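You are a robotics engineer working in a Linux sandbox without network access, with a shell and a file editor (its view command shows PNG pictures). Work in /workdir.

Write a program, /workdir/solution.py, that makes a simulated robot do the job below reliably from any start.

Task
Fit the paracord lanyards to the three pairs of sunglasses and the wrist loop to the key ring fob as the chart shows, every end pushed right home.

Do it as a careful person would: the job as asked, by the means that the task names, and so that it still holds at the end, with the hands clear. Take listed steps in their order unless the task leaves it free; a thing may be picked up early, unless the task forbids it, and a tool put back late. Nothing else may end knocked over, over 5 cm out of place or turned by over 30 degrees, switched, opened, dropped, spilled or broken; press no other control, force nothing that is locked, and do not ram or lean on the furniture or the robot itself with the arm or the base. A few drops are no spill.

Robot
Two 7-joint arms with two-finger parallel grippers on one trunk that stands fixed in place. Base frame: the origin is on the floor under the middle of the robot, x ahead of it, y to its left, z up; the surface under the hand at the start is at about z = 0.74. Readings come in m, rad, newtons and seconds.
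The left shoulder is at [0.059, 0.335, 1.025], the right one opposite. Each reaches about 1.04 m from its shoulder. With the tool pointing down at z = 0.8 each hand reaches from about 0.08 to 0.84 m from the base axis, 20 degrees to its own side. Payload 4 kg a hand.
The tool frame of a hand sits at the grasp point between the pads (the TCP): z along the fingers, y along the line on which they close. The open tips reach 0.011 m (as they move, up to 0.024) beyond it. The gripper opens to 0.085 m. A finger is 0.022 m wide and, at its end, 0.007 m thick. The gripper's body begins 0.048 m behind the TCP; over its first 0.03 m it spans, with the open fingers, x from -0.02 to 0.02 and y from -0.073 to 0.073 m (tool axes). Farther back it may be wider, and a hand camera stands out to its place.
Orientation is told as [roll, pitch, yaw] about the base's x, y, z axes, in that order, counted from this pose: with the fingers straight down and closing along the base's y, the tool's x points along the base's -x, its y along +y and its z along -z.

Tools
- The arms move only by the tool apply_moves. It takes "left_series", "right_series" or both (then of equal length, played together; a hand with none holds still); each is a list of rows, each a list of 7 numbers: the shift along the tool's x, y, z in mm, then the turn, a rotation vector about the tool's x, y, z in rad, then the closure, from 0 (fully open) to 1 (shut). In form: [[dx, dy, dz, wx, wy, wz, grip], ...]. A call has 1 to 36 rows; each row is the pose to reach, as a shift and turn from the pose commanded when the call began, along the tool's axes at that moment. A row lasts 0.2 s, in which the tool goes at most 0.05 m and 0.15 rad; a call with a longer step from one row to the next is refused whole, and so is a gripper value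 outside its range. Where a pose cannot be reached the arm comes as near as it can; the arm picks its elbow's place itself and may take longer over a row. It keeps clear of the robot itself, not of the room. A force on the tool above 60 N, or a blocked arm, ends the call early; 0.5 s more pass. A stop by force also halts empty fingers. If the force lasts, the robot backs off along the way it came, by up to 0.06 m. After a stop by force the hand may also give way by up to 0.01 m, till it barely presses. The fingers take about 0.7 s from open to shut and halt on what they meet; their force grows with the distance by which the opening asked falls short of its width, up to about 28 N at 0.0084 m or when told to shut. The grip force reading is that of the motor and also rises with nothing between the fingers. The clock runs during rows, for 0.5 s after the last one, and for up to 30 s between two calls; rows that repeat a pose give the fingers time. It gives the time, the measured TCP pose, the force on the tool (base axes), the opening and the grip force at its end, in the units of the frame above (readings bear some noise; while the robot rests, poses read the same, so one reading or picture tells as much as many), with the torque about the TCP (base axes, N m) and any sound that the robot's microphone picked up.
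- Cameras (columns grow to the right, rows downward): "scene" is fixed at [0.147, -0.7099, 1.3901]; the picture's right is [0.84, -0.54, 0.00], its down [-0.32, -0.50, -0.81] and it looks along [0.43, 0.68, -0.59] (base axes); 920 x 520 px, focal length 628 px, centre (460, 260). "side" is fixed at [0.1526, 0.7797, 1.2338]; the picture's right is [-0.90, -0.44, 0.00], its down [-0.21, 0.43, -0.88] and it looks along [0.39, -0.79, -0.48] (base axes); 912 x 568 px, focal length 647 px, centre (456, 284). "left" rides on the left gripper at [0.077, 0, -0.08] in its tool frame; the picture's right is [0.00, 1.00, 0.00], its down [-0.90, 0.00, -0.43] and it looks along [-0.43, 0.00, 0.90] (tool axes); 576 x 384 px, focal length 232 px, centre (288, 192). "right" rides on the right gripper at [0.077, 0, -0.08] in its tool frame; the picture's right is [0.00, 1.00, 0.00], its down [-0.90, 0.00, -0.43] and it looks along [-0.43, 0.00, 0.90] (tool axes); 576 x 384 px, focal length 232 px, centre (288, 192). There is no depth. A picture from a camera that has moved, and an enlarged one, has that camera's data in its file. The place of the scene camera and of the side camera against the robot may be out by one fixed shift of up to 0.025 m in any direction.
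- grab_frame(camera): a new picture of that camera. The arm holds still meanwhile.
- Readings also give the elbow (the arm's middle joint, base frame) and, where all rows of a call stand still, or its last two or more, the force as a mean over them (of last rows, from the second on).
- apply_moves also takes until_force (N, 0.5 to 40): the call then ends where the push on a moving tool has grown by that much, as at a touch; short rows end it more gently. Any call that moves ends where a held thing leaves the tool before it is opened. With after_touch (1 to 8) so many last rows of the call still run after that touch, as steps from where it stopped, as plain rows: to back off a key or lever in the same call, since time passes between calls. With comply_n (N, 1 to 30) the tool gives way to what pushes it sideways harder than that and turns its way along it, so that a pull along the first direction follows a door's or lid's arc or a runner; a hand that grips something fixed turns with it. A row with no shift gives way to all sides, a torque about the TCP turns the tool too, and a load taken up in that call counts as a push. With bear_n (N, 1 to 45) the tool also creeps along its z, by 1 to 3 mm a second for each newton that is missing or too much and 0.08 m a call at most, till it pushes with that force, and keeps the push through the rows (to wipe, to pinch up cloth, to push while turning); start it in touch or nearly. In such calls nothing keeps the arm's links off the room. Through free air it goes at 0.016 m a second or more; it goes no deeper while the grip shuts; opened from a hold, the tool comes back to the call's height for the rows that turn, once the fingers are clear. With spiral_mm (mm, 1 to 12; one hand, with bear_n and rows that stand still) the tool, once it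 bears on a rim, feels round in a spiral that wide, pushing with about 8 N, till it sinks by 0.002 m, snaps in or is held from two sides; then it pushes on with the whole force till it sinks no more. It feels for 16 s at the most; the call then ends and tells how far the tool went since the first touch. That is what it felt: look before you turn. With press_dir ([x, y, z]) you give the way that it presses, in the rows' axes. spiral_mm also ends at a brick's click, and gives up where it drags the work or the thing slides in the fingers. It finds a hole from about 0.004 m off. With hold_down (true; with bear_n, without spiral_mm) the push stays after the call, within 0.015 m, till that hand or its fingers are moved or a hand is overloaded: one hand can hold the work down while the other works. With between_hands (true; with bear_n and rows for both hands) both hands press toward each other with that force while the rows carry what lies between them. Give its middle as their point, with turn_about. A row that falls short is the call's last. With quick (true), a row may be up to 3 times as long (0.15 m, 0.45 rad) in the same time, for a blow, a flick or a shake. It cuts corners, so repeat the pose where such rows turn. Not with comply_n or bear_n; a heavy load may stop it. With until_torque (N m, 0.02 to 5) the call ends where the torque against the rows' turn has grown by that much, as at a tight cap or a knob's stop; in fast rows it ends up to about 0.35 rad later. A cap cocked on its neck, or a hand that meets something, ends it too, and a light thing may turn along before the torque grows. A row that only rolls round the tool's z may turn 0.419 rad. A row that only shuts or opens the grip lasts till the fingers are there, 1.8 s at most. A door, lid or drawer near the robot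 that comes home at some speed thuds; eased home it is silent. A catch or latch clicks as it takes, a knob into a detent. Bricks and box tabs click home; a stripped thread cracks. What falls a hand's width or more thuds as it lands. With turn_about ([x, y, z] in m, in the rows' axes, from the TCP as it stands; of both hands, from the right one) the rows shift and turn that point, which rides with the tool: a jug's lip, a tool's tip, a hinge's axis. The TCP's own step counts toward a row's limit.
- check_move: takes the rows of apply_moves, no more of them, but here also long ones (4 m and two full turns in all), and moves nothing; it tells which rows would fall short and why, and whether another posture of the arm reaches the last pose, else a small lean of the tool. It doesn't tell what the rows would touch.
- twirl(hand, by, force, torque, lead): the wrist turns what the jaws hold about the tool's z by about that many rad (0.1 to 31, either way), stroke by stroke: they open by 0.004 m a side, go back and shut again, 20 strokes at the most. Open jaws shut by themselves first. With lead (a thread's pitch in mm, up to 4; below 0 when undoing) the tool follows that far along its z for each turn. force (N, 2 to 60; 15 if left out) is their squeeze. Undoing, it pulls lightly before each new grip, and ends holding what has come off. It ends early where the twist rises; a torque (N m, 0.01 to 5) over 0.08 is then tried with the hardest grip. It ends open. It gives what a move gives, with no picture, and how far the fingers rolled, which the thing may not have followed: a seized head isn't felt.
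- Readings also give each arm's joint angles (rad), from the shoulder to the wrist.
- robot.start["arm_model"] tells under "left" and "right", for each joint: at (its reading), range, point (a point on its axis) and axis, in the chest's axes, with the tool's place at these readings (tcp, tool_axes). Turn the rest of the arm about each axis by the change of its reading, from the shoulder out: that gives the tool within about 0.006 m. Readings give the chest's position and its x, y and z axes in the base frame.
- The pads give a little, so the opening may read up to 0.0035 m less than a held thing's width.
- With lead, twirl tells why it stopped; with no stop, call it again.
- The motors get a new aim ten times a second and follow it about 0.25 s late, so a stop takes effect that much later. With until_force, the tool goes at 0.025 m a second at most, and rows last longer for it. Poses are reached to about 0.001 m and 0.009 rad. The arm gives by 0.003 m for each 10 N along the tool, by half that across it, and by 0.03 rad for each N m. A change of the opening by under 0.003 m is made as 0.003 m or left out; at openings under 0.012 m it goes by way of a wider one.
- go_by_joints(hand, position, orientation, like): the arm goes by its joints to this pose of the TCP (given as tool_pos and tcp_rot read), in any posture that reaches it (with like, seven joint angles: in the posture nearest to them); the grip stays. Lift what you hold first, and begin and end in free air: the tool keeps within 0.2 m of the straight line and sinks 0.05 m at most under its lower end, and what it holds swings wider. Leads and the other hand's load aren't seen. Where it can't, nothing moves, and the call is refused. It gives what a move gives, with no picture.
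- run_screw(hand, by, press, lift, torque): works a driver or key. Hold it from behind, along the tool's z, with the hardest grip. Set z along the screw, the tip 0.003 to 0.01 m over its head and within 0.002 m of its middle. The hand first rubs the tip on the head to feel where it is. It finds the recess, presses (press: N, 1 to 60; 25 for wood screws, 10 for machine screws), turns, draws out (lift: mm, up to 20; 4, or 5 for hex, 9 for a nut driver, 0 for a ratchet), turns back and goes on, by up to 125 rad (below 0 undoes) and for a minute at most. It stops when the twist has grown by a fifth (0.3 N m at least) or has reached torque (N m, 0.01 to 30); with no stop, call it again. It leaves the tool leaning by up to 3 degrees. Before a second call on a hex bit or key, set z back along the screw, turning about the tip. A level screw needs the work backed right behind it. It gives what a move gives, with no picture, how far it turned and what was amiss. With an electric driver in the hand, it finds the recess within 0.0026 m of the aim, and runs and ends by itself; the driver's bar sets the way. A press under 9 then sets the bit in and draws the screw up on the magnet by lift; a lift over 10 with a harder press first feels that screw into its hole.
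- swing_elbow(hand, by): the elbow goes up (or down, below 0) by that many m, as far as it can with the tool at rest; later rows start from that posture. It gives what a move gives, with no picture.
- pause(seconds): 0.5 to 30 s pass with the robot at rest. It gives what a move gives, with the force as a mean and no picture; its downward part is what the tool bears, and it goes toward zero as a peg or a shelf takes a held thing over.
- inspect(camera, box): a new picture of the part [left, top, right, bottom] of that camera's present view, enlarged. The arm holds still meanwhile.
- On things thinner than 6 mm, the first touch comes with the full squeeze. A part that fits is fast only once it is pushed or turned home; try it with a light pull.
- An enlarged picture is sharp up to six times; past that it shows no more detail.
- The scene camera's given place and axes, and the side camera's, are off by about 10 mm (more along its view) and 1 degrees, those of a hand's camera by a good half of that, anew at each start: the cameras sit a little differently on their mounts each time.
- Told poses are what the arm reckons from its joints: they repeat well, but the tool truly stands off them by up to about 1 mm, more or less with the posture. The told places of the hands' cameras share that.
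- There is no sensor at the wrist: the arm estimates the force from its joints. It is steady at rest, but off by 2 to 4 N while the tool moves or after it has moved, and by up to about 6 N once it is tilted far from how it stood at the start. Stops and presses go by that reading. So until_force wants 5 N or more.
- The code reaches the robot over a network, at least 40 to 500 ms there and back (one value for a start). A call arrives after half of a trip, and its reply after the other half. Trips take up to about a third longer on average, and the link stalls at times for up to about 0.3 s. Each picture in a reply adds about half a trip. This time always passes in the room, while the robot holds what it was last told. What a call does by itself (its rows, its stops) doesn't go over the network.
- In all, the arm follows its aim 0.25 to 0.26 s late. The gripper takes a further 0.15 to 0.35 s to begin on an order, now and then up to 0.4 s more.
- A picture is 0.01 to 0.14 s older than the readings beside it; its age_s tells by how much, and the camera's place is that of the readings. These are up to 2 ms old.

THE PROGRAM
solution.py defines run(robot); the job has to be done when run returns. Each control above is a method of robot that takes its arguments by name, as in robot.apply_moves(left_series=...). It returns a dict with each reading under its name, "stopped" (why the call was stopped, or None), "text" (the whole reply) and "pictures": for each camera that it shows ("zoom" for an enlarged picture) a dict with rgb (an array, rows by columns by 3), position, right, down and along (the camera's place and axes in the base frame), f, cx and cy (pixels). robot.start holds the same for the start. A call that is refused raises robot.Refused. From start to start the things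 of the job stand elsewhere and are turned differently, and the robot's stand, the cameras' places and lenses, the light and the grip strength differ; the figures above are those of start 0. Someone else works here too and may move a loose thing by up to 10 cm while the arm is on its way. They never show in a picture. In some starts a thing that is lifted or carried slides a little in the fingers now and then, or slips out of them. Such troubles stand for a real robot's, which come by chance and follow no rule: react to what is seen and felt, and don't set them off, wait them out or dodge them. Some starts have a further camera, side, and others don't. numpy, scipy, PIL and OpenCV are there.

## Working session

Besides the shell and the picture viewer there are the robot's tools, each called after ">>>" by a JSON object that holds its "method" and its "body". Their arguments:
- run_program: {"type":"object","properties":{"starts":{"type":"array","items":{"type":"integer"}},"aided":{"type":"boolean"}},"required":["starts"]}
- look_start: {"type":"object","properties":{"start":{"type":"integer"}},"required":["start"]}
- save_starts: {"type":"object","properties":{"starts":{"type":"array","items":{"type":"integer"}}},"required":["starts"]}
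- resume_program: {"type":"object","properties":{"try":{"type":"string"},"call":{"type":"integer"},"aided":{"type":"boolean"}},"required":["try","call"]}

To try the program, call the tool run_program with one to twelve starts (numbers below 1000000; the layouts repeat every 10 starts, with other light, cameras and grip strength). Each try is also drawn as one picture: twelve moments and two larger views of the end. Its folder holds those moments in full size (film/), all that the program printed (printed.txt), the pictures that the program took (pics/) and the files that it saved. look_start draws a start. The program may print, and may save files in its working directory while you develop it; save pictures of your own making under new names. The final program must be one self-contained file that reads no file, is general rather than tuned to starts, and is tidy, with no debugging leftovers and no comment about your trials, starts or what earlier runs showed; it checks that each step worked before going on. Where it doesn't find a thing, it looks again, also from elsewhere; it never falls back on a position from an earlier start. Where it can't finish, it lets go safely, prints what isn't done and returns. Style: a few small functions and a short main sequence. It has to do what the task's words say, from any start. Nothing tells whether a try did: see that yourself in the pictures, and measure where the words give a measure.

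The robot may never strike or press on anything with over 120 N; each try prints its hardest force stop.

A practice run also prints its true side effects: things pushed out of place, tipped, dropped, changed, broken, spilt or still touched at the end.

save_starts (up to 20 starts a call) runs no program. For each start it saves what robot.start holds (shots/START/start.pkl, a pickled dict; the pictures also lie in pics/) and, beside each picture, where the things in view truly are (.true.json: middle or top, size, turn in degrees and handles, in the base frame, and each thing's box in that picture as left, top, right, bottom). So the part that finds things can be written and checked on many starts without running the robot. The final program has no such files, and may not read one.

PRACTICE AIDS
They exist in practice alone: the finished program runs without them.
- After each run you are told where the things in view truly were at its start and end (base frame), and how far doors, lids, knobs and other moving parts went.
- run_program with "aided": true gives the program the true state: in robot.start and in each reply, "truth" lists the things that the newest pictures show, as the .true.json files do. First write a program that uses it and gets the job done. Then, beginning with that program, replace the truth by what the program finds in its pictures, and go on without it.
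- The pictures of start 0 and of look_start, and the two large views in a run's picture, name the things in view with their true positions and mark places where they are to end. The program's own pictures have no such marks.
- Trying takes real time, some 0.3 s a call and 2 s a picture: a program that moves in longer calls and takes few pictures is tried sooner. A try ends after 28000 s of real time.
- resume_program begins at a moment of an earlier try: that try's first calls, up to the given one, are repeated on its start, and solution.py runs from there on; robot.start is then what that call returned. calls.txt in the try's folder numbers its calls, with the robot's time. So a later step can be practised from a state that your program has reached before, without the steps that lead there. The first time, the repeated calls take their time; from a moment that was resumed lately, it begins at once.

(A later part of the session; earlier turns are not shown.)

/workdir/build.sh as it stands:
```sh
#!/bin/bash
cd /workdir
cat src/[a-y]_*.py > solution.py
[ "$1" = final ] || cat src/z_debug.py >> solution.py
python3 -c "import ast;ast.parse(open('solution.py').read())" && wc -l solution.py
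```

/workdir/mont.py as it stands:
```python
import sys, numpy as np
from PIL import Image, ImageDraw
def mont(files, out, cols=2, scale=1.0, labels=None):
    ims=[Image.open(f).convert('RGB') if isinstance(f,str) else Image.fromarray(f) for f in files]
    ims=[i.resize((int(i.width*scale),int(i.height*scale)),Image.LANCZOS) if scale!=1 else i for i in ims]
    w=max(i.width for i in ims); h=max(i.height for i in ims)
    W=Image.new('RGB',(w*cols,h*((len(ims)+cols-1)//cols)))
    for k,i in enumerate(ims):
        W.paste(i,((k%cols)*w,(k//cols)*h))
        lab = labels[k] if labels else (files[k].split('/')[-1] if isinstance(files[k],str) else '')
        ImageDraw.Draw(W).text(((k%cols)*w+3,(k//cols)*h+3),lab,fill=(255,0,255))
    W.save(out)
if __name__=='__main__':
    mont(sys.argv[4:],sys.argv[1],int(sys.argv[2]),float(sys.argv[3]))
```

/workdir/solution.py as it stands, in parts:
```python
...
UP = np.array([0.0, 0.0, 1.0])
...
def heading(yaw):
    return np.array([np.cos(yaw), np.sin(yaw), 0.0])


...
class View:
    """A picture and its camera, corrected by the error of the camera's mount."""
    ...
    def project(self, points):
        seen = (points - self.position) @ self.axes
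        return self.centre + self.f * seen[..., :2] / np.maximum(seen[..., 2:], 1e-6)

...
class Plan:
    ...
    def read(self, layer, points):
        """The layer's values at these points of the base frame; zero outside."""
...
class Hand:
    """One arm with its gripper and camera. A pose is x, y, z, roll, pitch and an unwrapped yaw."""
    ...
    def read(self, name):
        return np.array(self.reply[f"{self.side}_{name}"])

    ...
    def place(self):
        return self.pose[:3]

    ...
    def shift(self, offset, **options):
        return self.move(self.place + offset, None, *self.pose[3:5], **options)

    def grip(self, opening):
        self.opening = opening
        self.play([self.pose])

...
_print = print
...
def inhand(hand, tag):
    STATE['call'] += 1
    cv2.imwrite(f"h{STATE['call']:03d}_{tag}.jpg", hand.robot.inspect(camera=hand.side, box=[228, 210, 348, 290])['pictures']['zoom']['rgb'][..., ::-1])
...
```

>>> {"method": "run_program", "body": {"starts": [2,3]}}

```text
start 2: the program ran to its end; ended at 911 s after 505 calls; force stops 0; side effects: none; picture: runs/018_start2/film.png
truly, at the start (base frame, m): orange lanyard cord middle [0.556, 0.392, 0.743]; orange cord sleeve middle [0.707, 0.383, 0.746], turned -92.0 degrees; orange cord plug middle [0.407, 0.395, 0.746], turned -92.0 degrees; orange lanyard cord middle [0.633, 0.244, 0.743]; orange cord plug middle [0.484, 0.246, 0.746], turned -91.0 degrees; orange cord sleeve middle [0.784, 0.241, 0.746], turned -91.0 degrees; blue lanyard cord middle [0.555, 0.335, 0.743]; blue cord sleeve middle [0.704, 0.313, 0.746], turned -99.0 degrees; blue cord plug middle [0.408, 0.359, 0.746], turned -99.0 degrees; blue lanyard cord middle [0.623, 0.275, 0.743];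 blue cord plug middle [0.474, 0.274, 0.746], turned -90.0 degrees; blue cord sleeve middle [0.773, 0.275, 0.746], turned -90.0 degrees; green lanyard cord middle [0.599, -0.287, 0.743]; green cord sleeve middle [0.75, -0.294, 0.746], turned -93.0 degrees; green cord plug middle [0.45, -0.279, 0.746], turned -93.0 degrees; green lanyard cord middle [0.541, -0.315, 0.743]
truly, at the end (base frame, m): orange lanyard cord middle [0.446, 0.195, 0.751]; orange cord sleeve middle [0.517, 0.219, 0.78], turned -65.0 degrees; orange cord plug middle [0.521, 0.173, 0.76], turned 91.0 degrees; orange lanyard cord middle [0.445, 0.12, 0.751]; orange cord plug middle [0.521, 0.148, 0.76], turned -88.0 degrees; orange cord sleeve middle [0.513, 0.107, 0.78], turned -91.0 degrees; blue lanyard cord middle [0.444, 0.049, 0.752]; blue cord sleeve middle [0.516, 0.069, 0.78], turned -87.0 degrees; blue cord plug middle [0.521, 0.025, 0.76], turned 91.0 degrees; blue lanyard cord middle [0.453, -0.014, 0.751]; blue cord plug middle [0.521, 0.0, 0.76], turned 92.0 degrees; blue cord sleeve middle [0.515, -0.043, 0.78], turned -88.0 degrees; green lanyard cord middle [0.449, -0.101, 0.751]; green cord sleeve middle [0.51, -0.085, 0.78], turned -82.0 degrees; green cord plug middle [0.521, -0.123, 0.76], turned 90.0 degrees; green lanyard cord middle [0.448, -0.17, 0.752]
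left hand: the plug did not snap home
right hand: the sleeve did not snap home
right hand: the plug did not snap home

start 3: the program ran to its end; ended at 532 s after 319 calls; force stops 0; side effects: none; picture: runs/018_start3/film.png
truly, at the start (base frame, m): orange lanyard cord middle [0.601, 0.336, 0.743]; orange cord sleeve middle [0.749, 0.344, 0.746], turned -95.0 degrees; orange cord plug middle [0.452, 0.329, 0.746], turned -86.0 degrees; orange lanyard cord middle [0.502, 0.382, 0.743]; orange cord plug middle [0.353, 0.385, 0.746], turned -91.0 degrees; orange cord sleeve middle [0.652, 0.379, 0.746], turned -90.0 degrees; blue lanyard cord middle [0.536, 0.358, 0.744]; blue cord sleeve middle [0.658, 0.403, 0.749], turned 4.0 degrees; blue cord plug middle [0.389, 0.349, 0.746], turned -78.0 degrees; blue lanyard cord middle [0.538, 0.292, 0.743]; blue cord plug middle [0.389, 0.292, 0.746], turned -90.0 degrees; blue cord sleeve middle [0.688, 0.29, 0.746], turned -90.0 degrees; green lanyard cord middle [0.515, -0.248, 0.743]; green cord sleeve middle [0.665, -0.257, 0.746], turned -94.0 degrees; green cord plug middle [0.366, -0.237, 0.746], turned -94.0 degrees; green lanyard cord middle [0.641, -0.291, 0.743]
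truly, at the end (base frame, m): orange lanyard cord middle [0.396, 0.247, 0.751]; orange cord sleeve middle [0.466, 0.267, 0.78], turned 81.0 degrees; orange cord plug middle [0.471, 0.223, 0.76], turned 91.0 degrees; orange lanyard cord middle [0.395, 0.172, 0.752]; orange cord plug middle [0.471, 0.198, 0.76], turned 107.0 degrees; orange cord sleeve middle [0.464, 0.155, 0.779], turned -90.0 degrees; blue lanyard cord middle [0.395, 0.1, 0.752]; blue cord sleeve middle [0.467, 0.12, 0.78], turned 88.0 degrees; blue cord plug middle [0.471, 0.075, 0.76], turned 91.0 degrees; blue lanyard cord middle [0.403, 0.036, 0.751]; blue cord plug middle [0.471, 0.05, 0.76], turned 90.0 degrees; blue cord sleeve middle [0.464, 0.008, 0.78], turned 91.0 degrees; green lanyard cord middle [0.515, -0.248, 0.743]; green cord sleeve middle [0.665, -0.257, 0.746], turned -94.0 degrees; green cord plug middle [0.366, -0.237, 0.746], turned -94.0 degrees; green lanyard cord middle [0.641, -0.291, 0.743]
Not done: the yellow block does not go into its cradle
```

```bash
cd /workdir && cat runs/018_start2/log.txt | cut -c1-260
```

```text
c8 > calibrate ()
mount [-0.5 -4.1  3.6 -3.5  5.6 -5.6] rack [525.  10. 740.] 0.0
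c20 > measure_rack ()
survey [23] op[-26 237]179/1.00c0.00
   c25 t50 move l [-81.   80.   24.5] err [  0.3   0.1 -25. ] yaw0.00 w18.0 F [-3.4 -1.6  0.4] NOT OK q=[ 0.2  0.8 -0.5  1.8  0.6  0.7  2. ] stopped in row 21 (left hand): FORCE
mount [-0.5 -4.1  3.6 -3.5  5.6 -5.6] rack [525.3  12.3 740.8] 0.043007625695115924
c30 > fit_first_end ((right blue sleeve, right blue plug))
survey [32, 34, 37] op[-103  382]179/1.00c0.00 bp[-103  344]171/1.00c0.00 bp[-36 261]-179/1.00c0.00 op[-26 233]180/1.00c0.00 bs[162 303]-8/0.96c0.00X os[164 371]-2/0.95c0.00
c37 > see_socket (right blue plug)
c37 > seat_block (blue)
c40 < seat_block F[-0.6  0.9 28. ]0
c40 < see_socket F[ -0.6 -11.6  21.5]0
c40 > take_end (bp[-36 261]-179/1.00)
   c45 t81 move l [-42.6 260.8  26.4] err [ 0.8  0.1 -0.7] yaw3.14 w18.0 F [-1.7 -3.5  0.6] 
c47 < take_end 20.3
c47 > lay_out (F[-75.  158.4   0. ]90, 272.0, 0.8, 3142.3)
c57 > push_home (F[-32.1 -11.6  41.8]0, plug)
   c58 t107 move l [-31.4 -11.7  41.6] err [-0.6  0.2  0.2] yaw-0.00 w12.1 F [-1.9 -3.  -0.2] 
   c60 t114 move l [-12.  -11.8  40.9] err [22.6  0.1  0.7] yaw-0.01 w12.1 F [-3.  -2.4 -0.5] NOT OK q=[ 0.5  0.9 -0.3  1.4  0.3  0.9  2.3] heard: snap stopped in row 30 (left hand): FORCE
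c62 < fit_first_end (right blue plug, F[-75.  158.4   0. ]90)
c62 > fit_second_end (right blue sleeve, right blue plug, F[-75.  158.4   0. ]90)
survey [65] op[-26 233]179/1.00c0.00 bs[-76 140]90/0.95c0.00
c65 > see_socket (right blue sleeve)
c67 < see_socket F[ -8.7 -55.5  40. ]0
c67 > take_end (bs[-76 140]90/0.95)
   c71 t131 move l [-76.2 153.9  24.8] err [ 0.3 -0.   0.9] yaw1.56 w18.0 F [-1.6 -1.2  1.1] 
c73 < take_end 19.3
c75 > push_home (F[-34.7 -55.5  59.3]0, sleeve)
   c76 t140 move l [-33.9 -55.6  59.8] err [-0.8  0.1 -0.5] yaw0.00 w12.1 F [-1.2 -3.1  0. ] 
   c78 t148 move l [ -6.2 -59.3  57.9] err [14.3  3.7  1.9] yaw-0.01 w12.1 F [-20.1  -4.5   1.6]  heard: snap
   c80 t152 move l [  6.5 -55.7 100.6] err [-13.1  -3.5  -2.4] yaw-0.00 w18.0 F [-2.  -2.5  0.8] 
c80 < fit_second_end right blue sleeve
c80 > fit_first_end ((left blue plug, left blue sleeve))
survey [83, 85, 88] op[-103  382]179/1.00c0.00 bp[-103  344]171/1.00c0.00 op[-26 233]180/1.00c0.00 bs[162 303]-9/0.96c0.00X os[164 371]-2/0.95c0.00
c88 > see_socket (left blue plug)
c88 > seat_block (blue)
c91 < seat_block F[-0.5  0.3 28. ]0
c91 < see_socket F[-0.5 12.8 21.5]0
c91 > take_end (bp[-103  344]171/1.00)
   c96 t179 move l [-108.   344.2   25.5] err [0.2 0.1 0.2] yaw2.97 w18.0 F [-1.1 -3.8 -2.6] 
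c98 < take_end 19.6
c98 > lay_out (F[-75.  182.8   0. ]90, 272.0, 0.8, 3142.3)
c108 > push_home (F[-32.   12.8  41.1]0, plug)
   c109 t204 move l [-32.3  12.7  41.3] err [ 0.3  0.1 -0.2] yaw0.00 w12.1 F [-0.6 -3.4  1.8] 
   c111 t210 move l [-13.7  13.1  40.7] err [23.4 -0.4  0.6] yaw-0.00 w12.1 F [-2.8 -2.9 -0.9] NOT OK q=[ 0.5  0.9 -0.1  1.4  0.1  0.9  2.5] heard: snap stopped in row 29 (left hand): FORCE
c113 < fit_first_end (left blue plug, F[-75.  182.8   0. ]90)
c113 > fit_second_end (left blue sleeve, left blue plug, F[-75.  182.8   0. ]90)
survey [116] op[-26 233]179/1.00c0.00 bs[-76 166]88/0.95c0.00
c116 > see_socket (left blue sleeve)
c118 < see_socket F[-13.2  50.4  40. ]0
c118 > take_end (bs[-76 166]88/0.95)
   c122 t227 move l [-75.7 179.4  25.9] err [-0.1  0.  -0.2] yaw1.52 w18.0 F [-1.3 -3.9  0.9] 
c124 < take_end 19.9
c126 > push_home (F[-39.2  50.4  59.9]0, sleeve)
   c127 t235 move l [-39.3  50.6  60.1] err [ 0.1 -0.2 -0.2] yaw-0.00 w12.4 F [-2.1 -3.3  1.1] 
   c129 t243 move l [-13.   56.5  57.7] err [15.7 -5.9  2.4] yaw0.00 w12.4 F [-3.7 -1.2  1.4] NOT OK q=[ 0.4  0.8 -0.2  1.5  0.2  0.9  2.5] heard: snap stopped in row 34 (left hand): FORCE
c131 < fit_second_end left blue sleeve
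c131 > fit_first_end ((right orange sleeve, right orange plug))
survey [134, 136, 139] op[-104  382]179/1.00c0.00 op[-26 233]180/1.00c0.00 os[165 371]-1/0.95c0.00
c139 > see_socket (right orange plug)
c139 > seat_block (orange)
c142 < seat_block F[  0.4 148.1  28. ]0
c142 < see_socket F[  0.5 135.6  21.5]0
c142 > take_end (op[-26 233]180/1.00)
   c147 t272 move l [-31.6 233.   25.7] err [0.3 0.2 0. ] yaw3.13 w18.4 F [-2.  -3.6  1.1] 
c149 < take_end 19.8
c149 > lay_out (F[-75.  305.6   0. ]90, 272.0, 0.8, 3142.3)
c159 > push_home (F[-31.  135.5  41.3]0, plug)
   c160 t297 move l [-31.1 134.9  41.7] err [ 0.1  0.6 -0.4] yaw-0.00 w12.1 F [-2.7 -3.4 -2.1] 
   c162 t303 move l [-21.  135.   41.4] err [31.9  0.1  0.3] yaw-0.00 w12.1 F [-3.2 -2.   0.3] NOT OK q=[ 0.1  0.8 -0.4  1.7  0.5  0.8  2.4] stopped in row 21 (left hand): FORCE
!! left hand: the plug did not snap home
c164 > put_down ()
c166 > fit_first_end ((right orange sleeve, right orange plug))
survey [168, 170, 173] op[-103  382]179/1.00c0.00 op[-29 134]-19/1.00c0.03X os[165 371]-2/0.95c0.00 os[-77 287]89/0.94c0.00
c173 > see_socket (right orange sleeve)
c176 < see_socket F[-8.5 92.3 40. ]0
c176 > take_end (os[-77 287]89/0.94)
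   c180 t329 move l [-77.3 302.3  25.9] err [ 0.5 -0.5 -0.2] yaw1.56 w18.0 F [-1.4 -4.8  1.6] 
c182 < take_end 20.1
c182 > lay_out (F[-115.   262.3    0. ]90, 272.0, 0.8, 3142.3)
c191 > push_home (F[-34.5  92.3  60.1]0, sleeve)
   c192 t351 move l [-35.   91.8  60.6] err [ 0.4  0.5 -0.5] yaw0.00 w12.1 F [-0.1 -4.  -0.8] 
   c194 t359 move l [-6.5 88.5 59.6] err [13.5  3.3  1. ] yaw-0.01 w12.1 F [-4.1 -3.8  0.7] NOT OK q=[ 0.3  0.8 -0.3  1.5  0.3  0.9  2.5] heard: snap stopped in row 35 (left hand): FORCE
c196 < fit_first_end (right orange sleeve, F[-115.   262.3    0. ]90)
c196 > fit_second_end (right orange plug, right orange sleeve, F[-115.   262.3    0. ]90)
survey [199] op[-129  230]57/1.00c0.00
c199 > see_socket (right orange plug)
c199 > seat_block (orange)
c201 < seat_block F[  0.4 148.4  28. ]0
c201 < see_socket F[  0.4 135.9  21.5]0
c201 > take_end (op[-129  230]57/1.00)
   c205 t375 move l [-126.   233.2   25.8] err [-0.  -0.1 -0.1] yaw1.03 w18.0 F [-3.5 -2.4  0.8] 
c207 < take_end 20.0
c209 > push_home (F[-31.1 135.9  41.5]0, plug)
   c210 t383 move l [-32.2 136.5  41.7] err [ 1.1 -0.6 -0.2] yaw0.00 w12.1 F [-2.8 -4.2  2.7] 
   c212 t390 move l [-15.1 136.1  41.1] err [24.9  0.4  0.6] yaw0.00 w12.1 F [-4.5 -3.2  0.4] NOT OK q=[ 0.2  0.8 -0.3  1.7  0.3  0.7  2.5] heard: snap stopped in row 27 (left hand): FORCE
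c214 < fit_second_end right orange plug
c214 > fit_first_end ((left orange plug, left orange sleeve))
survey [217, 219, 222] op[-103  382]179/1.00c0.00 os[164 371]-2/0.95c0.00
c222 > see_socket (left orange plug)
c222 > seat_block (orange)
c225 < seat_block F[  0.5 147.9  28. ]0
c225 < see_socket F[  0.5 160.4  21.5]0
c225 > take_end (op[-103  382]179/1.00)
   c230 t418 move l [-107.8  382.9   26.3] err [-0.3 -0.5 -0.6] yaw3.14 w18.0 F [-1.2 -3.6 -1. ] 
c232 < take_end 20.4
c232 > lay_out (F[-75.  330.4   0. ]90, 272.0, 0.8, 3142.3)
c242 > push_home (F[-31.  160.4  41.9]0, plug)
   c243 t443 move l [-31.5 160.   41.8] err [0.5 0.4 0.1] yaw0.00 w12.1 F [-0.2 -3.   1.5] 
   c245 t450 move l [-13.4 161.1  41.2] err [23.9 -1.1  0.6] yaw-0.00 w12.1 F [-4.  -2.8  0.1] NOT OK q=[ 0.   0.8 -0.5  1.7  0.6  0.8  2.3] heard: snap stopped in row 27 (left hand): FORCE
c247 < fit_first_end (left orange plug, F[-75.  330.4   0. ]90)
c247 > fit_second_end (left orange sleeve, left orange plug, F[-75.  330.4   0. ]90)
survey [250] os[-75 313]88/0.96c0.00
c250 > see_socket (left orange sleeve)
c252 < see_socket F[-12.5 198.1  40. ]0
c252 > take_end (os[-75 313]88/0.96)
   c256 t466 move l [-74.  328.   25.5] err [ 0.  -1.1  0.2] yaw1.53 w18.0 F [-1.2 -2.6 -0.8] 
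c258 < take_end 19.6
c260 > push_home (F[-38.5 198.1  59.6]0, sleeve)
   c261 t475 move l [-38.5 198.2  59.8] err [-0.  -0.1 -0.2] yaw0.00 w12.1 F [-3.  -0.9  0. ] 
   c263 t483 move l [ -9.4 206.   58. ] err [12.9 -7.8  1.8] yaw0.01 w12.1 F [-5.  -1.8  1.7] NOT OK q=[-0.1  0.8 -0.6  1.7  0.6  0.9  2.4] heard: snap stopped in row 36 (left hand): FORCE
c265 < fit_second_end left orange sleeve
c267 > calibrate ()
mount [ 0.7 -1.5  1.7  1.5  1.9  2.1] rack [527.  10. 740.] 0.0
c279 > measure_rack ()
survey [282]
   c284 t523 move r [-80.3 -79.6  24.3] err [ -1.   -0.7 -23.8] yaw0.00 w18.0 F [ 0.  -0.2  1.4] NOT OK q=[ 0.2  0.9 -0.6  1.8  0.7  0.7  2. ] stopped in row 22 (right hand): FORCE
mount [ 0.7 -1.5  1.7  1.5  1.9  2.1] rack [526.4  12.1 740.6] -0.09711976049423053
c289 > seat_block (yellow)
c291 < seat_block F[   0.6 -253.7   28. ]0
c291 > fit_first_end ((left green sleeve, left green plug))
survey [293, 295, 298] yp[ -22 -384]174/1.00c0.00 gp[-117 -311]174/1.00c0.00 gp[ -60 -293]179/1.00c0.00 gs[ 150 -344]-7/0.97c0.00X
c298 > see_socket (left green plug)
c298 > seat_block (green)
c301 < seat_block F[   0.1 -147.9   28. ]0
c301 < see_socket F[   0.1 -135.4   21.5]0
c301 > take_end (gp[ -60 -293]179/1.00)
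   c306 t557 move r [ -64.8 -292.8   25.8] err [ 0.   0.  -0.1] yaw-3.19 w18.0 F [-0.5  0.1  1.1] 
c308 < take_end 19.9
c308 > lay_out (F[ -75.  -245.4    0. ]-90, 272.0, -1.7, 3139.9)
c318 > push_home (F[ -31.4 -135.4   41.4]0, plug)
   c319 t582 move r [ -30.9 -136.1   41. ] err [-0.6  0.7  0.4] yaw-0.00 w12.1 F [-1.1 -1.2  0.7] 
   c321 t588 move r [ -15.1 -135.1   41.1] err [26.2 -1.  -0.1] yaw0.00 w12.1 F [-2.6  1.5  0.5] NOT OK q=[ 0.2  0.8 -0.3  1.6  0.3  0.8  2.5] heard: snap stopped in row 26 (right hand): FORCE
c323 < fit_first_end (left green plug, F[ -75.  -245.4    0. ]-90)
c323 > fit_second_end (left green sleeve, left green plug, F[ -75.  -245.4    0. ]-90)
survey [326] gp[-117 -311]174/1.00c0.00 yp[ -21 -385]174/1.00c0.00 gs[ -72 -232]-86/0.96c0.00
c326 > see_socket (left green sleeve)
c328 < see_socket F[ -8.2 -91.2  40. ]0
c328 > take_end (gs[ -72 -232]-86/0.96)
   c332 t605 move r [ -71.7 -245.9   26.3] err [-0.5  0.1 -0.6] yaw-1.50 w18.0 F [-0.1 -0.8  0.6] 
c334 < take_end 20.4
c336 > push_home (F[-34.2 -91.2  60.4]0, sleeve)
   c337 t613 move r [-34.3 -91.3  61. ] err [ 0.1  0.1 -0.6] yaw-0.01 w12.1 F [-0.3 -1.2  0.4] 
   c339 t622 move r [ -6.5 -86.2  59.7] err [14.2 -5.1  1.3] yaw0.00 w12.1 F [-2.   0.3  1.3] NOT OK q=[ 0.3  0.8 -0.4  1.5  0.4  0.9  2.4] heard: snap stopped in row 36 (right hand): FORCE
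c341 < fit_second_end left green sleeve
c341 > fit_first_end ((right green plug, right green sleeve))
survey [344, 346, 349] gp[-117 -311]172/1.00c0.00 yp[ -22 -384]174/1.00c0.00 gs[ 149 -343]-7/0.97c0.00X
c349 > see_socket (right green plug)
c349 > seat_block (green)
c352 < seat_block F[   0.5 -148.3   28. ]0
c352 < see_socket F[   0.5 -160.8   21.5]0
c352 > take_end (gp[-117 -311]172/1.00)
   c357 t650 move r [-121.1 -311.4   26.1] err [-0.7  0.7 -0.4] yaw-3.28 w18.4 F [ 0.7 -1.2  1.7] 
c359 < take_end 20.3
c359 > lay_out (F[ -85.  -360.8    0. ]-90, 272.0, -1.7, 3139.9)
c369 > push_home (F[ -31.  -160.8   41.8]0, plug)
   c370 t676 move r [ -31.4 -161.3   41.8] err [0.4 0.5 0. ] yaw-0.00 w12.1 F [-0.7 -0.3  0.3] 
   c372 t683 move r [ -16.  -160.1   41.4] err [26.6 -1.2  0.4] yaw0.01 w12.1 F [-2.4 -0.2  0.6] NOT OK q=[ 0.   0.8 -0.6  1.7  0.6  0.8  2.3] heard: snap stopped in row 25 (right hand): FORCE
c374 < fit_first_end (right green plug, F[ -85.  -360.8    0. ]-90)
c374 > fit_second_end (right green sleeve, right green plug, F[ -85.  -360.8    0. ]-90)
survey [377] yp[ -22 -384]174/1.00c0.00 gs[ -85 -349]-88/0.96c0.00
c377 > see_socket (right green sleeve)
c379 < see_socket F[   4.  -199.1   40. ]0
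c379 > take_end (gs[ -85 -349]-88/0.96)
   c383 t699 move r [ -84.6 -363.2   26. ] err [ 0.3  0.4 -0.3] yaw-1.54 w18.0 F [ 0.3 -0.5  1.1] 
c385 < take_end 20.1
c387 > push_home (F[ -22.  -199.1   60.1]0, sleeve)
   c388 t708 move r [ -22.3 -199.7   60.3] err [ 0.2  0.6 -0.2] yaw0.00 w12.1 F [-1.  -0.7  1.3] 
   c390 t715 move r [  -0.5 -200.1   60.8] err [20.2  0.4 -0.5] yaw-0.00 w12.1 F [-3.  -0.1  1.4] NOT OK q=[-0.1  0.8 -0.6  1.7  0.6  0.9  2.3] stopped in row 30 (right hand): FORCE
!! right hand: the sleeve did not snap home
c391 > put_down ()
   c394 t721 move r [ -64.6 -198.8   26.2] err [-0.4  0.2 -0.5] yaw0.00 w12.1 F [-0.8 -1.4  1.9] 
c396 > fit_second_end (right green sleeve, right green plug, F[ -85.  -360.8    0. ]-90)
survey [399] yp[ -22 -385]174/1.00c0.00 gs[ -78 -199]0/0.96c0.00
c399 > see_socket (right green sleeve)
c401 < see_socket F[ -15.6 -207.    40. ]0
c401 > take_end (gs[ -78 -199]0/0.96)
   c405 t735 move r [ -65.4 -200.2   26.2] err [ 0.6  0.9 -0.5] yaw0.00 w18.0 F [-0.4  0.6  0.1] 
c407 < take_end 20.5
c409 > push_home (F[ -41.6 -207.    60.5]0, sleeve)
   c410 t742 move r [ -41.7 -206.9   61. ] err [ 0.1 -0.2 -0.5] yaw0.00 w12.1 F [-0.6 -0.8  1.1] 
   c412 t750 move r [  -6.2 -207.4   59.5] err [6.5 0.5 1.5] yaw0.00 w12.1 F [-13.2  -2.7   2.8]  heard: snap
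   c414 t753 move r [   0.5 -207.1  101.5] err [-6.8 -0.2 -1.8] yaw0.00 w18.4 F [-0.4 -0.2  0.7] 
c414 < fit_second_end right green sleeve
c414 > fit_first_end ((left yellow plug, right yellow plug))
survey [417, 419, 422] yp[ -22 -384]174/1.00c0.00
c422 > see_socket (left yellow plug)
c422 > seat_block (yellow)
c425 < seat_block F[   1.  -253.5   28. ]-0
c425 < see_socket F[   1.  -241.    21.5]-0
c425 > take_end (yp[ -22 -384]174/1.00)
   c430 t778 move r [ -27.4 -383.5   25.7] err [-0.2  0.3  0. ] yaw-3.22 w18.4 F [-0.6 -0.3  1.6] 
c432 < take_end 19.7
c432 > lay_out (F[ -75. -431.    0.]-90, 250.0, -1.7, 3139.9)
c442 > push_home (F[ -30.5 -240.9   41.2]-0, plug)
   c443 t803 move r [ -30.1 -240.6   42.1] err [-0.4 -0.2 -0.9] yaw-0.00 w12.1 F [0.  0.3 2.4] 
   c445 t808 move r [ -22.  -240.6   41.2] err [33.9 -0.2  0.9] yaw-0.00 w12.1 F [-2.1  0.7  1. ] NOT OK q=[-0.3  0.9 -0.8  1.8  0.8  0.9  2.2] stopped in row 18 (right hand): FORCE
!! right hand: the plug did not snap home
c447 > put_down ()
c449 > fit_first_end ((left yellow plug, right yellow plug))
survey [451, 453, 456] yp[ -77 -414]-88/1.00c0.00
c456 > see_socket (left yellow plug)
c456 > seat_block (yellow)
c459 < seat_block F[   1.1 -253.9   28. ]0
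c459 < see_socket F[   1.1 -241.4   21.5]0
c459 > take_end (yp[ -77 -414]-88/1.00)
   c463 t834 move r [ -77.2 -418.4   24.9] err [ 0.3 -0.1  0.8] yaw-1.52 w18.0 F [-0.7 -0.5  0.4] 
c465 < take_end 19.1
c465 > lay_out (F[-115.  -411.4    0. ]-90, 250.0, -1.7, 3139.9)
c474 > push_home (F[ -30.4 -241.5   40.6]0, plug)
   c475 t855 move r [ -30.5 -241.3   40.3] err [ 0.1 -0.2  0.3] yaw-0.00 w12.1 F [-0.9  0.1  0.8] 
   c477 t862 move r [ -12.9 -240.9   39.7] err [24.4 -0.2  0.6] yaw0.00 w12.1 F [-1.1 -0.5  0.3] NOT OK q=[-0.3  0.9 -0.8  1.8  0.9  0.9  2.2] heard: snap stopped in row 27 (right hand): FORCE
c479 < fit_first_end (left yellow plug, F[-115.  -411.4    0. ]-90)
c479 > fit_second_end (right yellow plug, left yellow plug, F[-115.  -411.4    0. ]-90)
survey [482] yp[-115 -387]-89/1.00c0.00
c482 > see_socket (right yellow plug)
c482 > seat_block (yellow)
c484 < seat_block F[   1.1 -253.5   28. ]0
c484 < see_socket F[   1.1 -266.    21.5]0
c484 > take_end (yp[-115 -387]-89/1.00)
   c488 t879 move r [-113.5 -392.6   25.3] err [-0.8  0.4  0.4] yaw-1.57 w18.0 F [-0.8 -0.4  1. ] 
c490 < take_end 19.8
c492 > push_home (F[ -30.4 -266.    41.3]0, plug)
   c493 t888 move r [ -30.1 -265.9   40.6] err [-0.3 -0.1  0.7] yaw-0.01 w12.1 F [-0.4 -0.2  0.3] 
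   c495 t894 move r [ -13.1 -265.4   40. ] err [25.  -0.5  0.6] yaw0.01 w12.1 F [-2.9 -1.1  0.2] NOT OK q=[-0.3  0.9 -0.8  1.8  0.9  0.9  2.2] heard: snap stopped in row 26 (right hand): FORCE
c497 < fit_second_end right yellow plug
cpu 16.850196848
```

View /workdir/runs/018_start2/end.jpg

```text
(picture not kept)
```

```bash
cd /workdir && ls runs/018_start2/h*.jpg | tr '\n' ' '; python3 mont.py v/m.png 4 0.55 runs/018_start2/h047* runs/018_start2/h059* runs/018_start2/h149* runs/018_start2/h161* runs/018_start2/h432* runs/018_start2/h444* runs/018_start2/h385* runs/018_start2/h389*; grep -n -A40 "seat_block (yellow)" runs/018_start3/log.txt | cut -c1-220 | head -40
```

```text
runs/018_start2/h047_take_end.jpg runs/018_start2/h059_push_home.jpg runs/018_start2/h073_take_end.jpg runs/018_start2/h077_push_home.jpg runs/018_start2/h098_take_end.jpg runs/018_start2/h110_push_home.jpg runs/018_start2/h124_take_end.jpg runs/018_start2/h128_push_home.jpg runs/018_start2/h149_take_end.jpg runs/018_start2/h161_push_home.jpg runs/018_start2/h182_take_end.jpg runs/018_start2/h193_push_home.jpg runs/018_start2/h207_take_end.jpg runs/018_start2/h211_push_home.jpg runs/018_start2/h232_take_end.jpg runs/018_start2/h244_push_home.jpg runs/018_start2/h258_take_end.jpg runs/018_start2/h262_push_home.jpg runs/018_start2/h308_take_end.jpg runs/018_start2/h320_push_home.jpg runs/018_start2/h334_take_end.jpg runs/018_start2/h338_push_home.jpg runs/018_start2/h359_take_end.jpg runs/018_start2/h371_push_home.jpg runs/018_start2/h385_take_end.jpg runs/018_start2/h389_push_home.jpg runs/018_start2/h407_take_end.jpg runs/018_start2/h411_push_home.jpg runs/018_start2/h432_take_end.jpg runs/018_start2/h444_push_home.jpg runs/018_start2/h465_take_end.jpg runs/018_start2/h476_push_home.jpg runs/018_start2/h490_take_end.jpg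 runs/018_start2/h494_push_home.jpg 113:c256 > seat_block (yellow)
114-   c260 t422 move r [  56.3 -264.2   49.2] err [-0.9  0.9 -2.5] yaw-1.57 w31.8 F [ 0.5 -0.6  5.3] 
115-   c268 t438 move r [  57.2 -263.1   49.8] err [-1.   0.1 -3.1] yaw-1.57 w31.8 F [-1.2 -1.5  3.4] 
116-   c276 t453 move r [  56.3 -263.    49.7] err [-0.5 -0.4 -3. ] yaw-1.57 w31.8 F [ 0.7 -0.9  4.4] 
117-   c284 t468 move r [  57.  -262.7   49.3] err [-0.5 -0.4 -2.6] yaw-1.59 w31.8 F [-1.3  0.   5.9] 
118-   c292 t484 move r [  57.3 -263.2   49.5] err [-1.2  0.4 -2.8] yaw-1.57 w31.8 F [-0.9  0.5  3.9] 
119-   c300 t499 move r [  56.5 -262.    49.5] err [-0.5 -0.4 -2.8] yaw-1.56 w31.8 F [ 0.9 -0.3  3.8] 
120-   c303 t503 move r [  55.9 -261.9   86.1] err [0.5 0.1 4.1] yaw-1.56 w31.8 F [-0.7  2.2 -2.6] 
121-   c308 t514 move r [  57.6 -262.1   49.5] err [-1.1 -0.  -2.8] yaw-1.60 w31.8 F [-2.3  0.5  4. ] 
122-   c311 t518 move r [  56.2 -262.6   86.4] err [1.2 0.8 3.8] yaw-1.60 w31.8 F [-1.1 -0.1 -1.9] 
123-!! Not done: the yellow block does not go into its cradle
124-cpu 11.015253545
```

View /workdir/v/m.png

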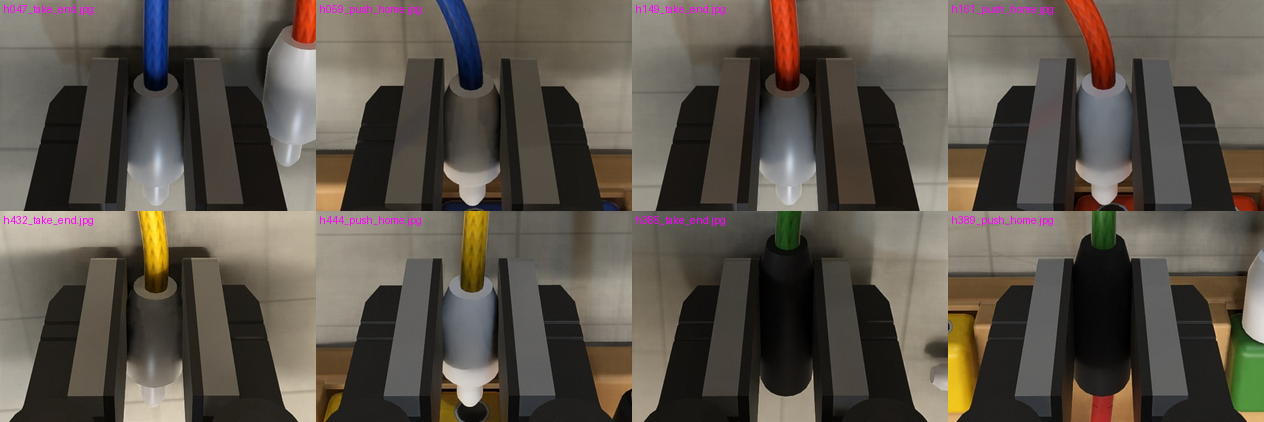

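```bash
cd /workdir && cat x.py | head -50; sed -n '158,164p;441,447p' runs/018_start2/calls.txt | cut -c1-200; cat lib.py
```

```text
def run(robot):
    robot.start['pictures']={c:robot.grab_frame(camera=c)['pictures'][c] for c in('left',)}
    h=Hand(robot,'left'); h.opening=0
    print(h.place*1000)
    h.shift((0.002 if h.place[0]>0.45 else 0.0028)*UP)
    print(h.place*1000)
    for f in (18,):
        h.shift(0.035*heading(0),step=0.001,until_force=f)
        print(f,h.place*1000,h.read('tcp_rot')*1000,h.read('width'),'snap' in h.reply['text'])
    h.grip(OPEN); h.shift(0.05*UP)
158 293.4 s apply_moves
159 295.4 s apply_moves
160 297.4 s apply_moves
161 297.7 s inspect
162 302.8 s apply_moves
163 304.0 s apply_moves
164 305.3 s apply_moves
441 799.4 s apply_moves
442 801.2 s apply_moves
443 803.1 s apply_moves
444 803.4 s inspect
445 808.0 s apply_moves
446 809.1 s apply_moves
447 810.5 s apply_moves
import glob,pickle,json,sys,time
exec(''.join(open(f).read() for f in sorted(glob.glob('/workdir/src/[a-y]_*.py'))))
from mont import mont
np.set_printoptions(precision=1, suppress=True, linewidth=170)
def load(run,n):
    pic,mount,cast,z,rack=pickle.load(open(f'{run}/meta.pkl','rb'))[n]
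    f=glob.glob(f'{run}/d{n:03d}_*')[0]
    pic=dict(pic,rgb=cv2.imread(f)[...,::-1].copy())
    return Plan(View(pic,mount),cast,z),Frame(*rack)
def draw(plan,ends):
    im=plan.view.rgb.copy()
    for e in ends:
        o=np.array(OUTLINE[e.kind]); o=np.vstack([o,o[::-1]*[1,-1]])
        px=plan.view.project(e.frame.at(o[:,0],o[:,1]))
        cv2.polylines(im,[(px*16).astype(np.int32)],True,(255,0,255),1,cv2.LINE_AA,4)
        cv2.putText(im,f'{e.colour[0]}{e.kind[0]}{e.score:.2f}',tuple(px[0].astype(int)+[8,0]),0,0.5,(255,255,0),1)
    return im
def old_plans(keys=('survey','close')):
    M=pickle.load(open('/workdir/v/mounts.pkl','rb'))
    for (s,c),m in M.items():
        D=pickle.load(open(f'/workdir/runs/009_start{s}/data.pkl','rb')); d=D[c]
        for key in keys:
            for k,p in enumerate(d[key]): yield f'{s}{c[0]}{key[0]}{k}',Plan(View(p,m),d['cast'],0.746),[t for t in D['truth'] if 'size' in t]
```

```bash
cd /workdir && cat > x.py <<'EOF'
def run(robot):
    robot.start['pictures']={c:robot.grab_frame(camera=c)['pictures'][c] for c in('left','right')}
    side='left' if robot.start['left_width']<0.015 else 'right'
    h=Hand(robot,side); h.opening=0
    p0=h.place.copy(); _print(p0*1000)
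    for k in range(9):
        h.shift(0.002*heading(0),step=0.001,rest=3)
        _print(k,(h.place-p0)*1000,h.read('tcp_rot')*1000,h.read('force'),'snap' in h.reply['text'])
        inhand(h,f'k{k}')
        if np.linalg.norm(h.read('force'))>22: break
EOF
./build.sh; cat x.py >> solution.py
```

```text
961 solution.py
```

>>> {"method": "resume_program", "body": {"try": "018_start2", "call": 444}}

```text
start 2: the program ran to its end; ended at 826 s after 20 calls; force stops 0; side effects: yellow cord w a is still touched; picture: runs/019_start2/film.png
truly, at the start (base frame, m): orange lanyard cord middle [0.556, 0.392, 0.743]; orange cord sleeve middle [0.707, 0.383, 0.746], turned -92.0 degrees; orange cord plug middle [0.407, 0.395, 0.746], turned -92.0 degrees; orange lanyard cord middle [0.633, 0.244, 0.743]; orange cord plug middle [0.484, 0.246, 0.746], turned -91.0 degrees; orange cord sleeve middle [0.784, 0.241, 0.746], turned -91.0 degrees; blue lanyard cord middle [0.555, 0.335, 0.743]; blue cord sleeve middle [0.704, 0.313, 0.746], turned -99.0 degrees; blue cord plug middle [0.408, 0.359, 0.746], turned -99.0 degrees; blue lanyard cord middle [0.623, 0.275, 0.743]; blue cord plug middle [0.474, 0.274, 0.746], turned -90.0 degrees; blue cord sleeve middle [0.773, 0.275, 0.746], turned -90.0 degrees; green lanyard cord middle [0.599, -0.287, 0.743]; green cord sleeve middle [0.75, -0.294, 0.746], turned -93.0 degrees; green cord plug middle [0.45, -0.279, 0.746], turned -93.0 degrees; green lanyard cord middle [0.541, -0.315, 0.743]
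truly, at the end (base frame, m): orange lanyard cord middle [0.446, 0.195, 0.751]; orange cord sleeve middle [0.517, 0.219, 0.78], turned -65.0 degrees; orange cord plug middle [0.521, 0.173, 0.76], turned 91.0 degrees; orange lanyard cord middle [0.445, 0.12, 0.751]; orange cord plug middle [0.521, 0.148, 0.76], turned -88.0 degrees; orange cord sleeve middle [0.513, 0.107, 0.78], turned -91.0 degrees; blue lanyard cord middle [0.444, 0.049, 0.752]; blue cord sleeve middle [0.516, 0.069, 0.78], turned -87.0 degrees; blue cord plug middle [0.521, 0.025, 0.76], turned 91.0 degrees; blue lanyard cord middle [0.453, -0.014, 0.751]; blue cord plug middle [0.521, 0.0, 0.76], turned 92.0 degrees; blue cord sleeve middle [0.515, -0.043, 0.78], turned -88.0 degrees; green lanyard cord middle [0.449, -0.101, 0.751]; green cord sleeve middle [0.51, -0.085, 0.78], turned -82.0 degrees; green cord plug middle [0.521, -0.123, 0.76], turned 90.0 degrees; green lanyard cord middle [0.448, -0.17, 0.752]
[ 495.9 -228.4  782.6]
0 [ 1.9 -0.3  0.2] [ 0. -3. -2.] [-1.2 -0.5  0.5] False
1 [ 3.3 -0.4  0.3] [ 0. -3. -2.] [-1.3  0.9  1.3] False
2 [ 5.5 -1.   0.2] [ 0. -3. -2.] [-1.2 -0.9  0.8] False
3 [ 7.  -0.2  0.4] [ 0. -2. -2.] [-3.   0.5  0.9] False
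4 [ 7.2 -0.1  0.5] [ 0.  5. -9.] [-6.3  0.3  2.5] False
5 [ 7.3 -0.1  0.5] [ 0.  9. -9.] [-9.7  0.3  3.5] False
6 [ 7.3 -0.1  0.5] [ 0. 10. -7.] [-11.4   0.3   4.1] False
7 [ 7.4 -0.1  0.5] [-4. 14. -9.] [-14.9  -0.7   5.1] False
8 [ 7.8  0.  -0.5] [-4. 19. -7.] [-17.8  -0.1   4.5] False
```

```bash
cd /workdir && ls runs/019_start2/ | head -30; python3 mont.py v/m.png 3 0.75 runs/019_start2/h*k0* runs/019_start2/h*k2* runs/019_start2/h*k8*
```

```text
calls.txt
film
film.png
h002_k0.jpg
h004_k1.jpg
h006_k2.jpg
h008_k3.jpg
h010_k4.jpg
h012_k5.jpg
h014_k6.jpg
h016_k7.jpg
h018_k8.jpg
log.txt
pics
printed.txt
solution.py
```

View /workdir/v/m.png

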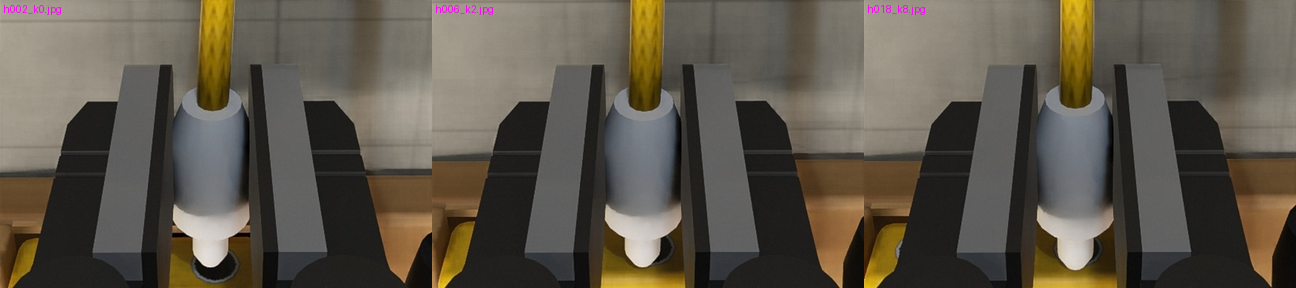

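```bash
cd /workdir && ls runs; grep -h -A1 "> push_home" runs/01[0-2]*/log.txt | grep err | cut -c1-110 | head -30; grep -h "commanded" -r runs/*/printed.txt | head -3 | cut -c1-400
```

```text
002_start3
003_start3
004_start3
005_start3
006_start3
007_start3
008_start3
009_start0
009_start1
009_start13
009_start2
009_start4
009_start5
009_start6
009_start7
009_start8
009_start9
010_start2
010_start6
011_start2
012_start0
012_start1
012_start2
012_start3
012_start4
013_start3
014_start3
015_start3
016_start3
017_start3
018_start2
018_start3
019_start2
   c53 t102 move l [-32.  -12.5  39.5] err [ 0.   0.2 -0.1] yaw-0.00 w12.1 F [-1.8 -1.5  0.9] 
   c98 t184 move l [-31.3  12.   39.1] err [-0.1 -0.3  0.3] yaw-0.00 w12.1 F [-0.3 -2.4  1.1] 
   c143 t263 move l [-30.4 134.7  39.3] err [-1.1  0.7  0.3] yaw0.00 w12.1 F [-1.1 -3.7  1.3] 
   c188 t344 move l [-30.1 159.5  40.8] err [-1.1  0.4 -0.7] yaw0.00 w12.1 F [-1.1 -3.3  0.3] 
   c258 t466 move r [ -32.1 -134.5   38.4] err [ 0.  -0.4  0.5] yaw0.00 w12.1 F [-0.5 -0.5  0.1] 
   c330 t586 move r [ -30.  -241.4   39. ] err [-1.5  0.1  0.2] yaw0.00 w12.1 F [-0.4  0.3  0.5] 
   c346 t616 move r [ -30.3 -266.4   39.7] err [-0.7 -0.3 -0.4] yaw0.00 w12.1 F [-0.5 -0.4  2.3] 
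   c59 t102 move l [-31.8 -12.3  38.7] err [ 0.2 -0.3  0.7] yaw0.00 w11.9 F [-0.9 -0.2  0.1] 
   c104 t174 move l [-30.9  13.2  39.9] err [-0.2 -0.   0. ] yaw0.00 w11.9 F [-1.4  1.   0.2] 
   c149 t243 move l [-31.4 136.2  37.9] err [-0.  -0.4  1.1] yaw0.00 w11.9 F [-0.5  0.6  0. ] 
   c165 t271 move l [-33.8  93.1  58.6] err [-0.6 -0.6  0.6] yaw-0.00 w11.9 F [-1.   1.6 -0.8] 
   c192 t324 move l [-30.1 160.8  38.6] err [-1.1 -0.3  0.7] yaw0.01 w11.9 F [ 0.4  1.4 -0.4] 
   c276 t461 move r [ -31.6 -135.2   38.7] err [0.1 0.  0.7] yaw-0.00 w11.9 F [1.1 0.3 1. ] 
   c321 t536 move r [ -30.5 -160.5   41.3] err [-0.4  0.4 -0.6] yaw-0.00 w11.9 F [ 0.8 -0.9  1.8] 
   c366 t608 move r [ -31.7 -241.    41.4] err [-0.8  0.  -0.9] yaw-0.01 w11.9 F [-1.2 -0.3  1.4] 
   c382 t635 move r [ -30.6 -266.5   39.5] err [-0.1 -0.6  0.3] yaw-0.00 w11.9 F [0.4 0.4 1.6] 
   c56 t102 move l [-31.  -12.   40.3] err [-0.5 -0.7  0.1] yaw-0.00 w12.0 F [-0.4  0.1  0.2] 
   c72 t131 move l [-34.6 -55.9  60.4] err [ 0.4 -0.4 -0.4] yaw-0.00 w12.0 F [-0.5 -1.2 -0.3] 
   c56 t91 move l [-34.4 -56.   60.4] err [ 0.2 -0.1 -0.3] yaw-0.00 w12.0 F [-1.3  0.  -0.2] 
   c72 t121 move l [-32.  -12.4  38.9] err [ 0.3 -0.4  0.5] yaw-0.00 w12.0 F [ 0.3 -0.5  0.8] 
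   c56 t106 move l [-31.5 -12.9  39.2] err [-0.1  0.2  0.3] yaw-0.00 w12.1 F [-3.1 -3.7  1.5] 
   c72 t139 move l [-33.9 -56.4  59.8] err [-0.1  0.6  0.1] yaw-0.00 w12.1 F [-2.9 -4.3  1. ] 
   c102 t199 move l [-30.6  11.1  39.8] err [-0.4  0.8 -0.2] yaw-0.00 w12.1 F [-2.7 -3.2  1.1] 
   c118 t231 move l [-39.3  50.4  60.5] err [ 0.2 -0.4  0.1] yaw-0.00 w12.1 F [-0.8 -3.2 -0.1] 
   c148 t290 move l [-31.1 135.1  41.2] err [-0.2  0.2 -0.7] yaw0.01 w12.1 F [-2.  -4.7  0. ] 
   c164 t322 move l [-35.   93.8  58.9] err [ 0.8 -1.2  1. ] yaw0.00 w12.1 F [-2.3 -2.7  1.1] 
   c194 t382 move l [-31.8 159.9  39.5] err [ 0.4 -0.   0.4] yaw0.01 w12.1 F [-2.5 -3.3 -0.9] 
   c210 t413 move l [-38.9 198.9  60.8] err [ 0.3 -0.5 -1. ] yaw0.00 w12.1 F [ 0.  -3.1 -0.3] 
   c265 t518 move r [ -31.  -135.4   40.7] err [-0.6 -0.3 -0.5] yaw0.01 w12.1 F [ 0.9 -0.7  0.7] 
   c281 t549 move r [-33.4 -92.3  59.5] err [-0.6  0.5  0.6] yaw0.01 w12.1 F [-1.  -0.7  0.7] 
touch [ 0.3733 -0.2373  0.7634] [ 0.003   0.     -3.2132] F [ 0.8 -0.1  0.1] w 0.0303 0.0 stopped in row 10 (right hand): the force on the tool changed by as much as was asked; the commanded pose now lies on the row's line, as far along as the tool got ["stopped in row 10 (right hand): the force on the tool changed by as much as was asked; the commanded pose now lies on the row's line, as far alon
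```

```bash
cd /workdir && python3 mont.py v/m.png 2 1 runs/018_start2/d379* runs/018_start2/d401* runs/018_start3/d258* runs/018_start3/d30[56]*
```

```text
(no output)
```

View /workdir/v/m.png

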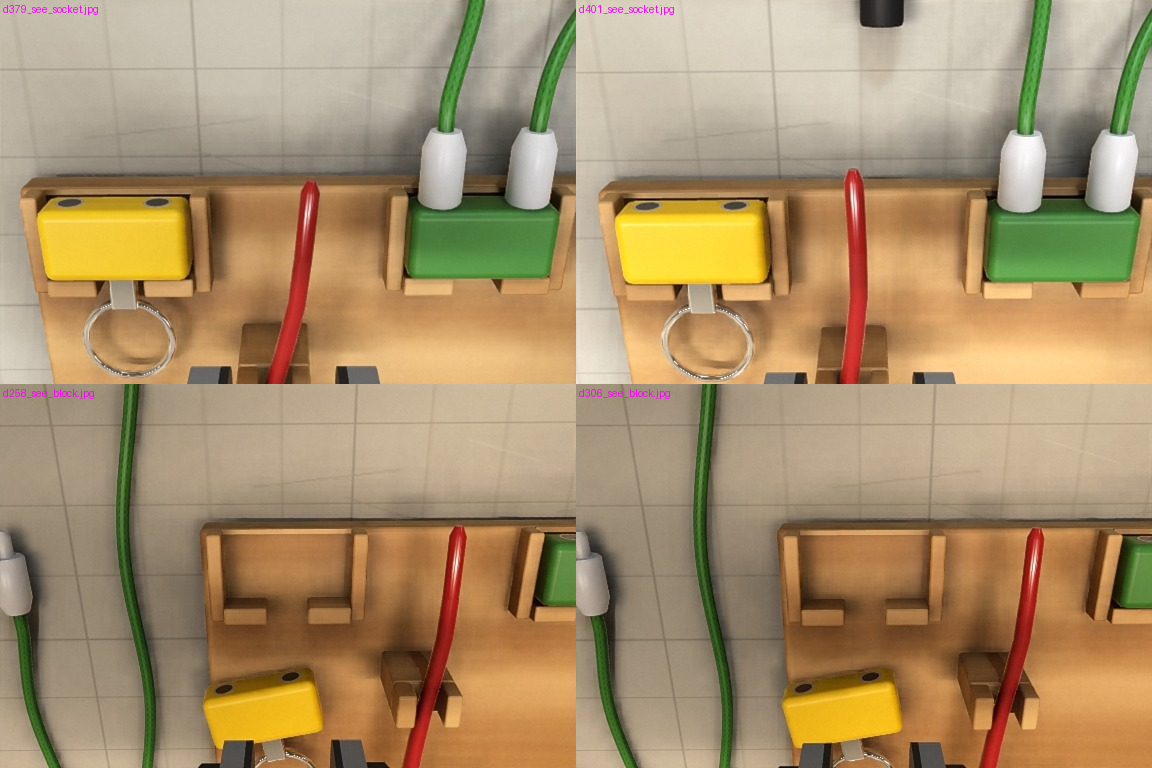

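```bash
cd /workdir && cat > x.py <<'EOF'
def run(robot):
    robot.start['pictures']={c:robot.grab_frame(camera=c)['pictures'][c] for c in('left','right')}
    h=Hand(robot,'right'); h.opening=0.032
    def shot(tag):
        v=View(robot.grab_frame(camera='scene')['pictures']['scene'],np.zeros(6))
        u=v.project(h.place-0.02*UP)
        cv2.imwrite(f'x_{tag}.jpg',robot.inspect(camera='scene',box=[int(u[0]-60),int(u[1]-40),int(u[0]+60),int(u[1]+40)])['pictures']['zoom']['rgb'][...,::-1])
        cv2.imwrite(f'y_{tag}.jpg',robot.inspect(camera='right',box=[198,190,378,310])['pictures']['zoom']['rgb'][...,::-1])
    shot('a'); h.grip(0); _print(h.read('width'),h.place*1000); shot('b')
EOF
./build.sh; cat x.py >> solution.py
```

```text
961 solution.py
```

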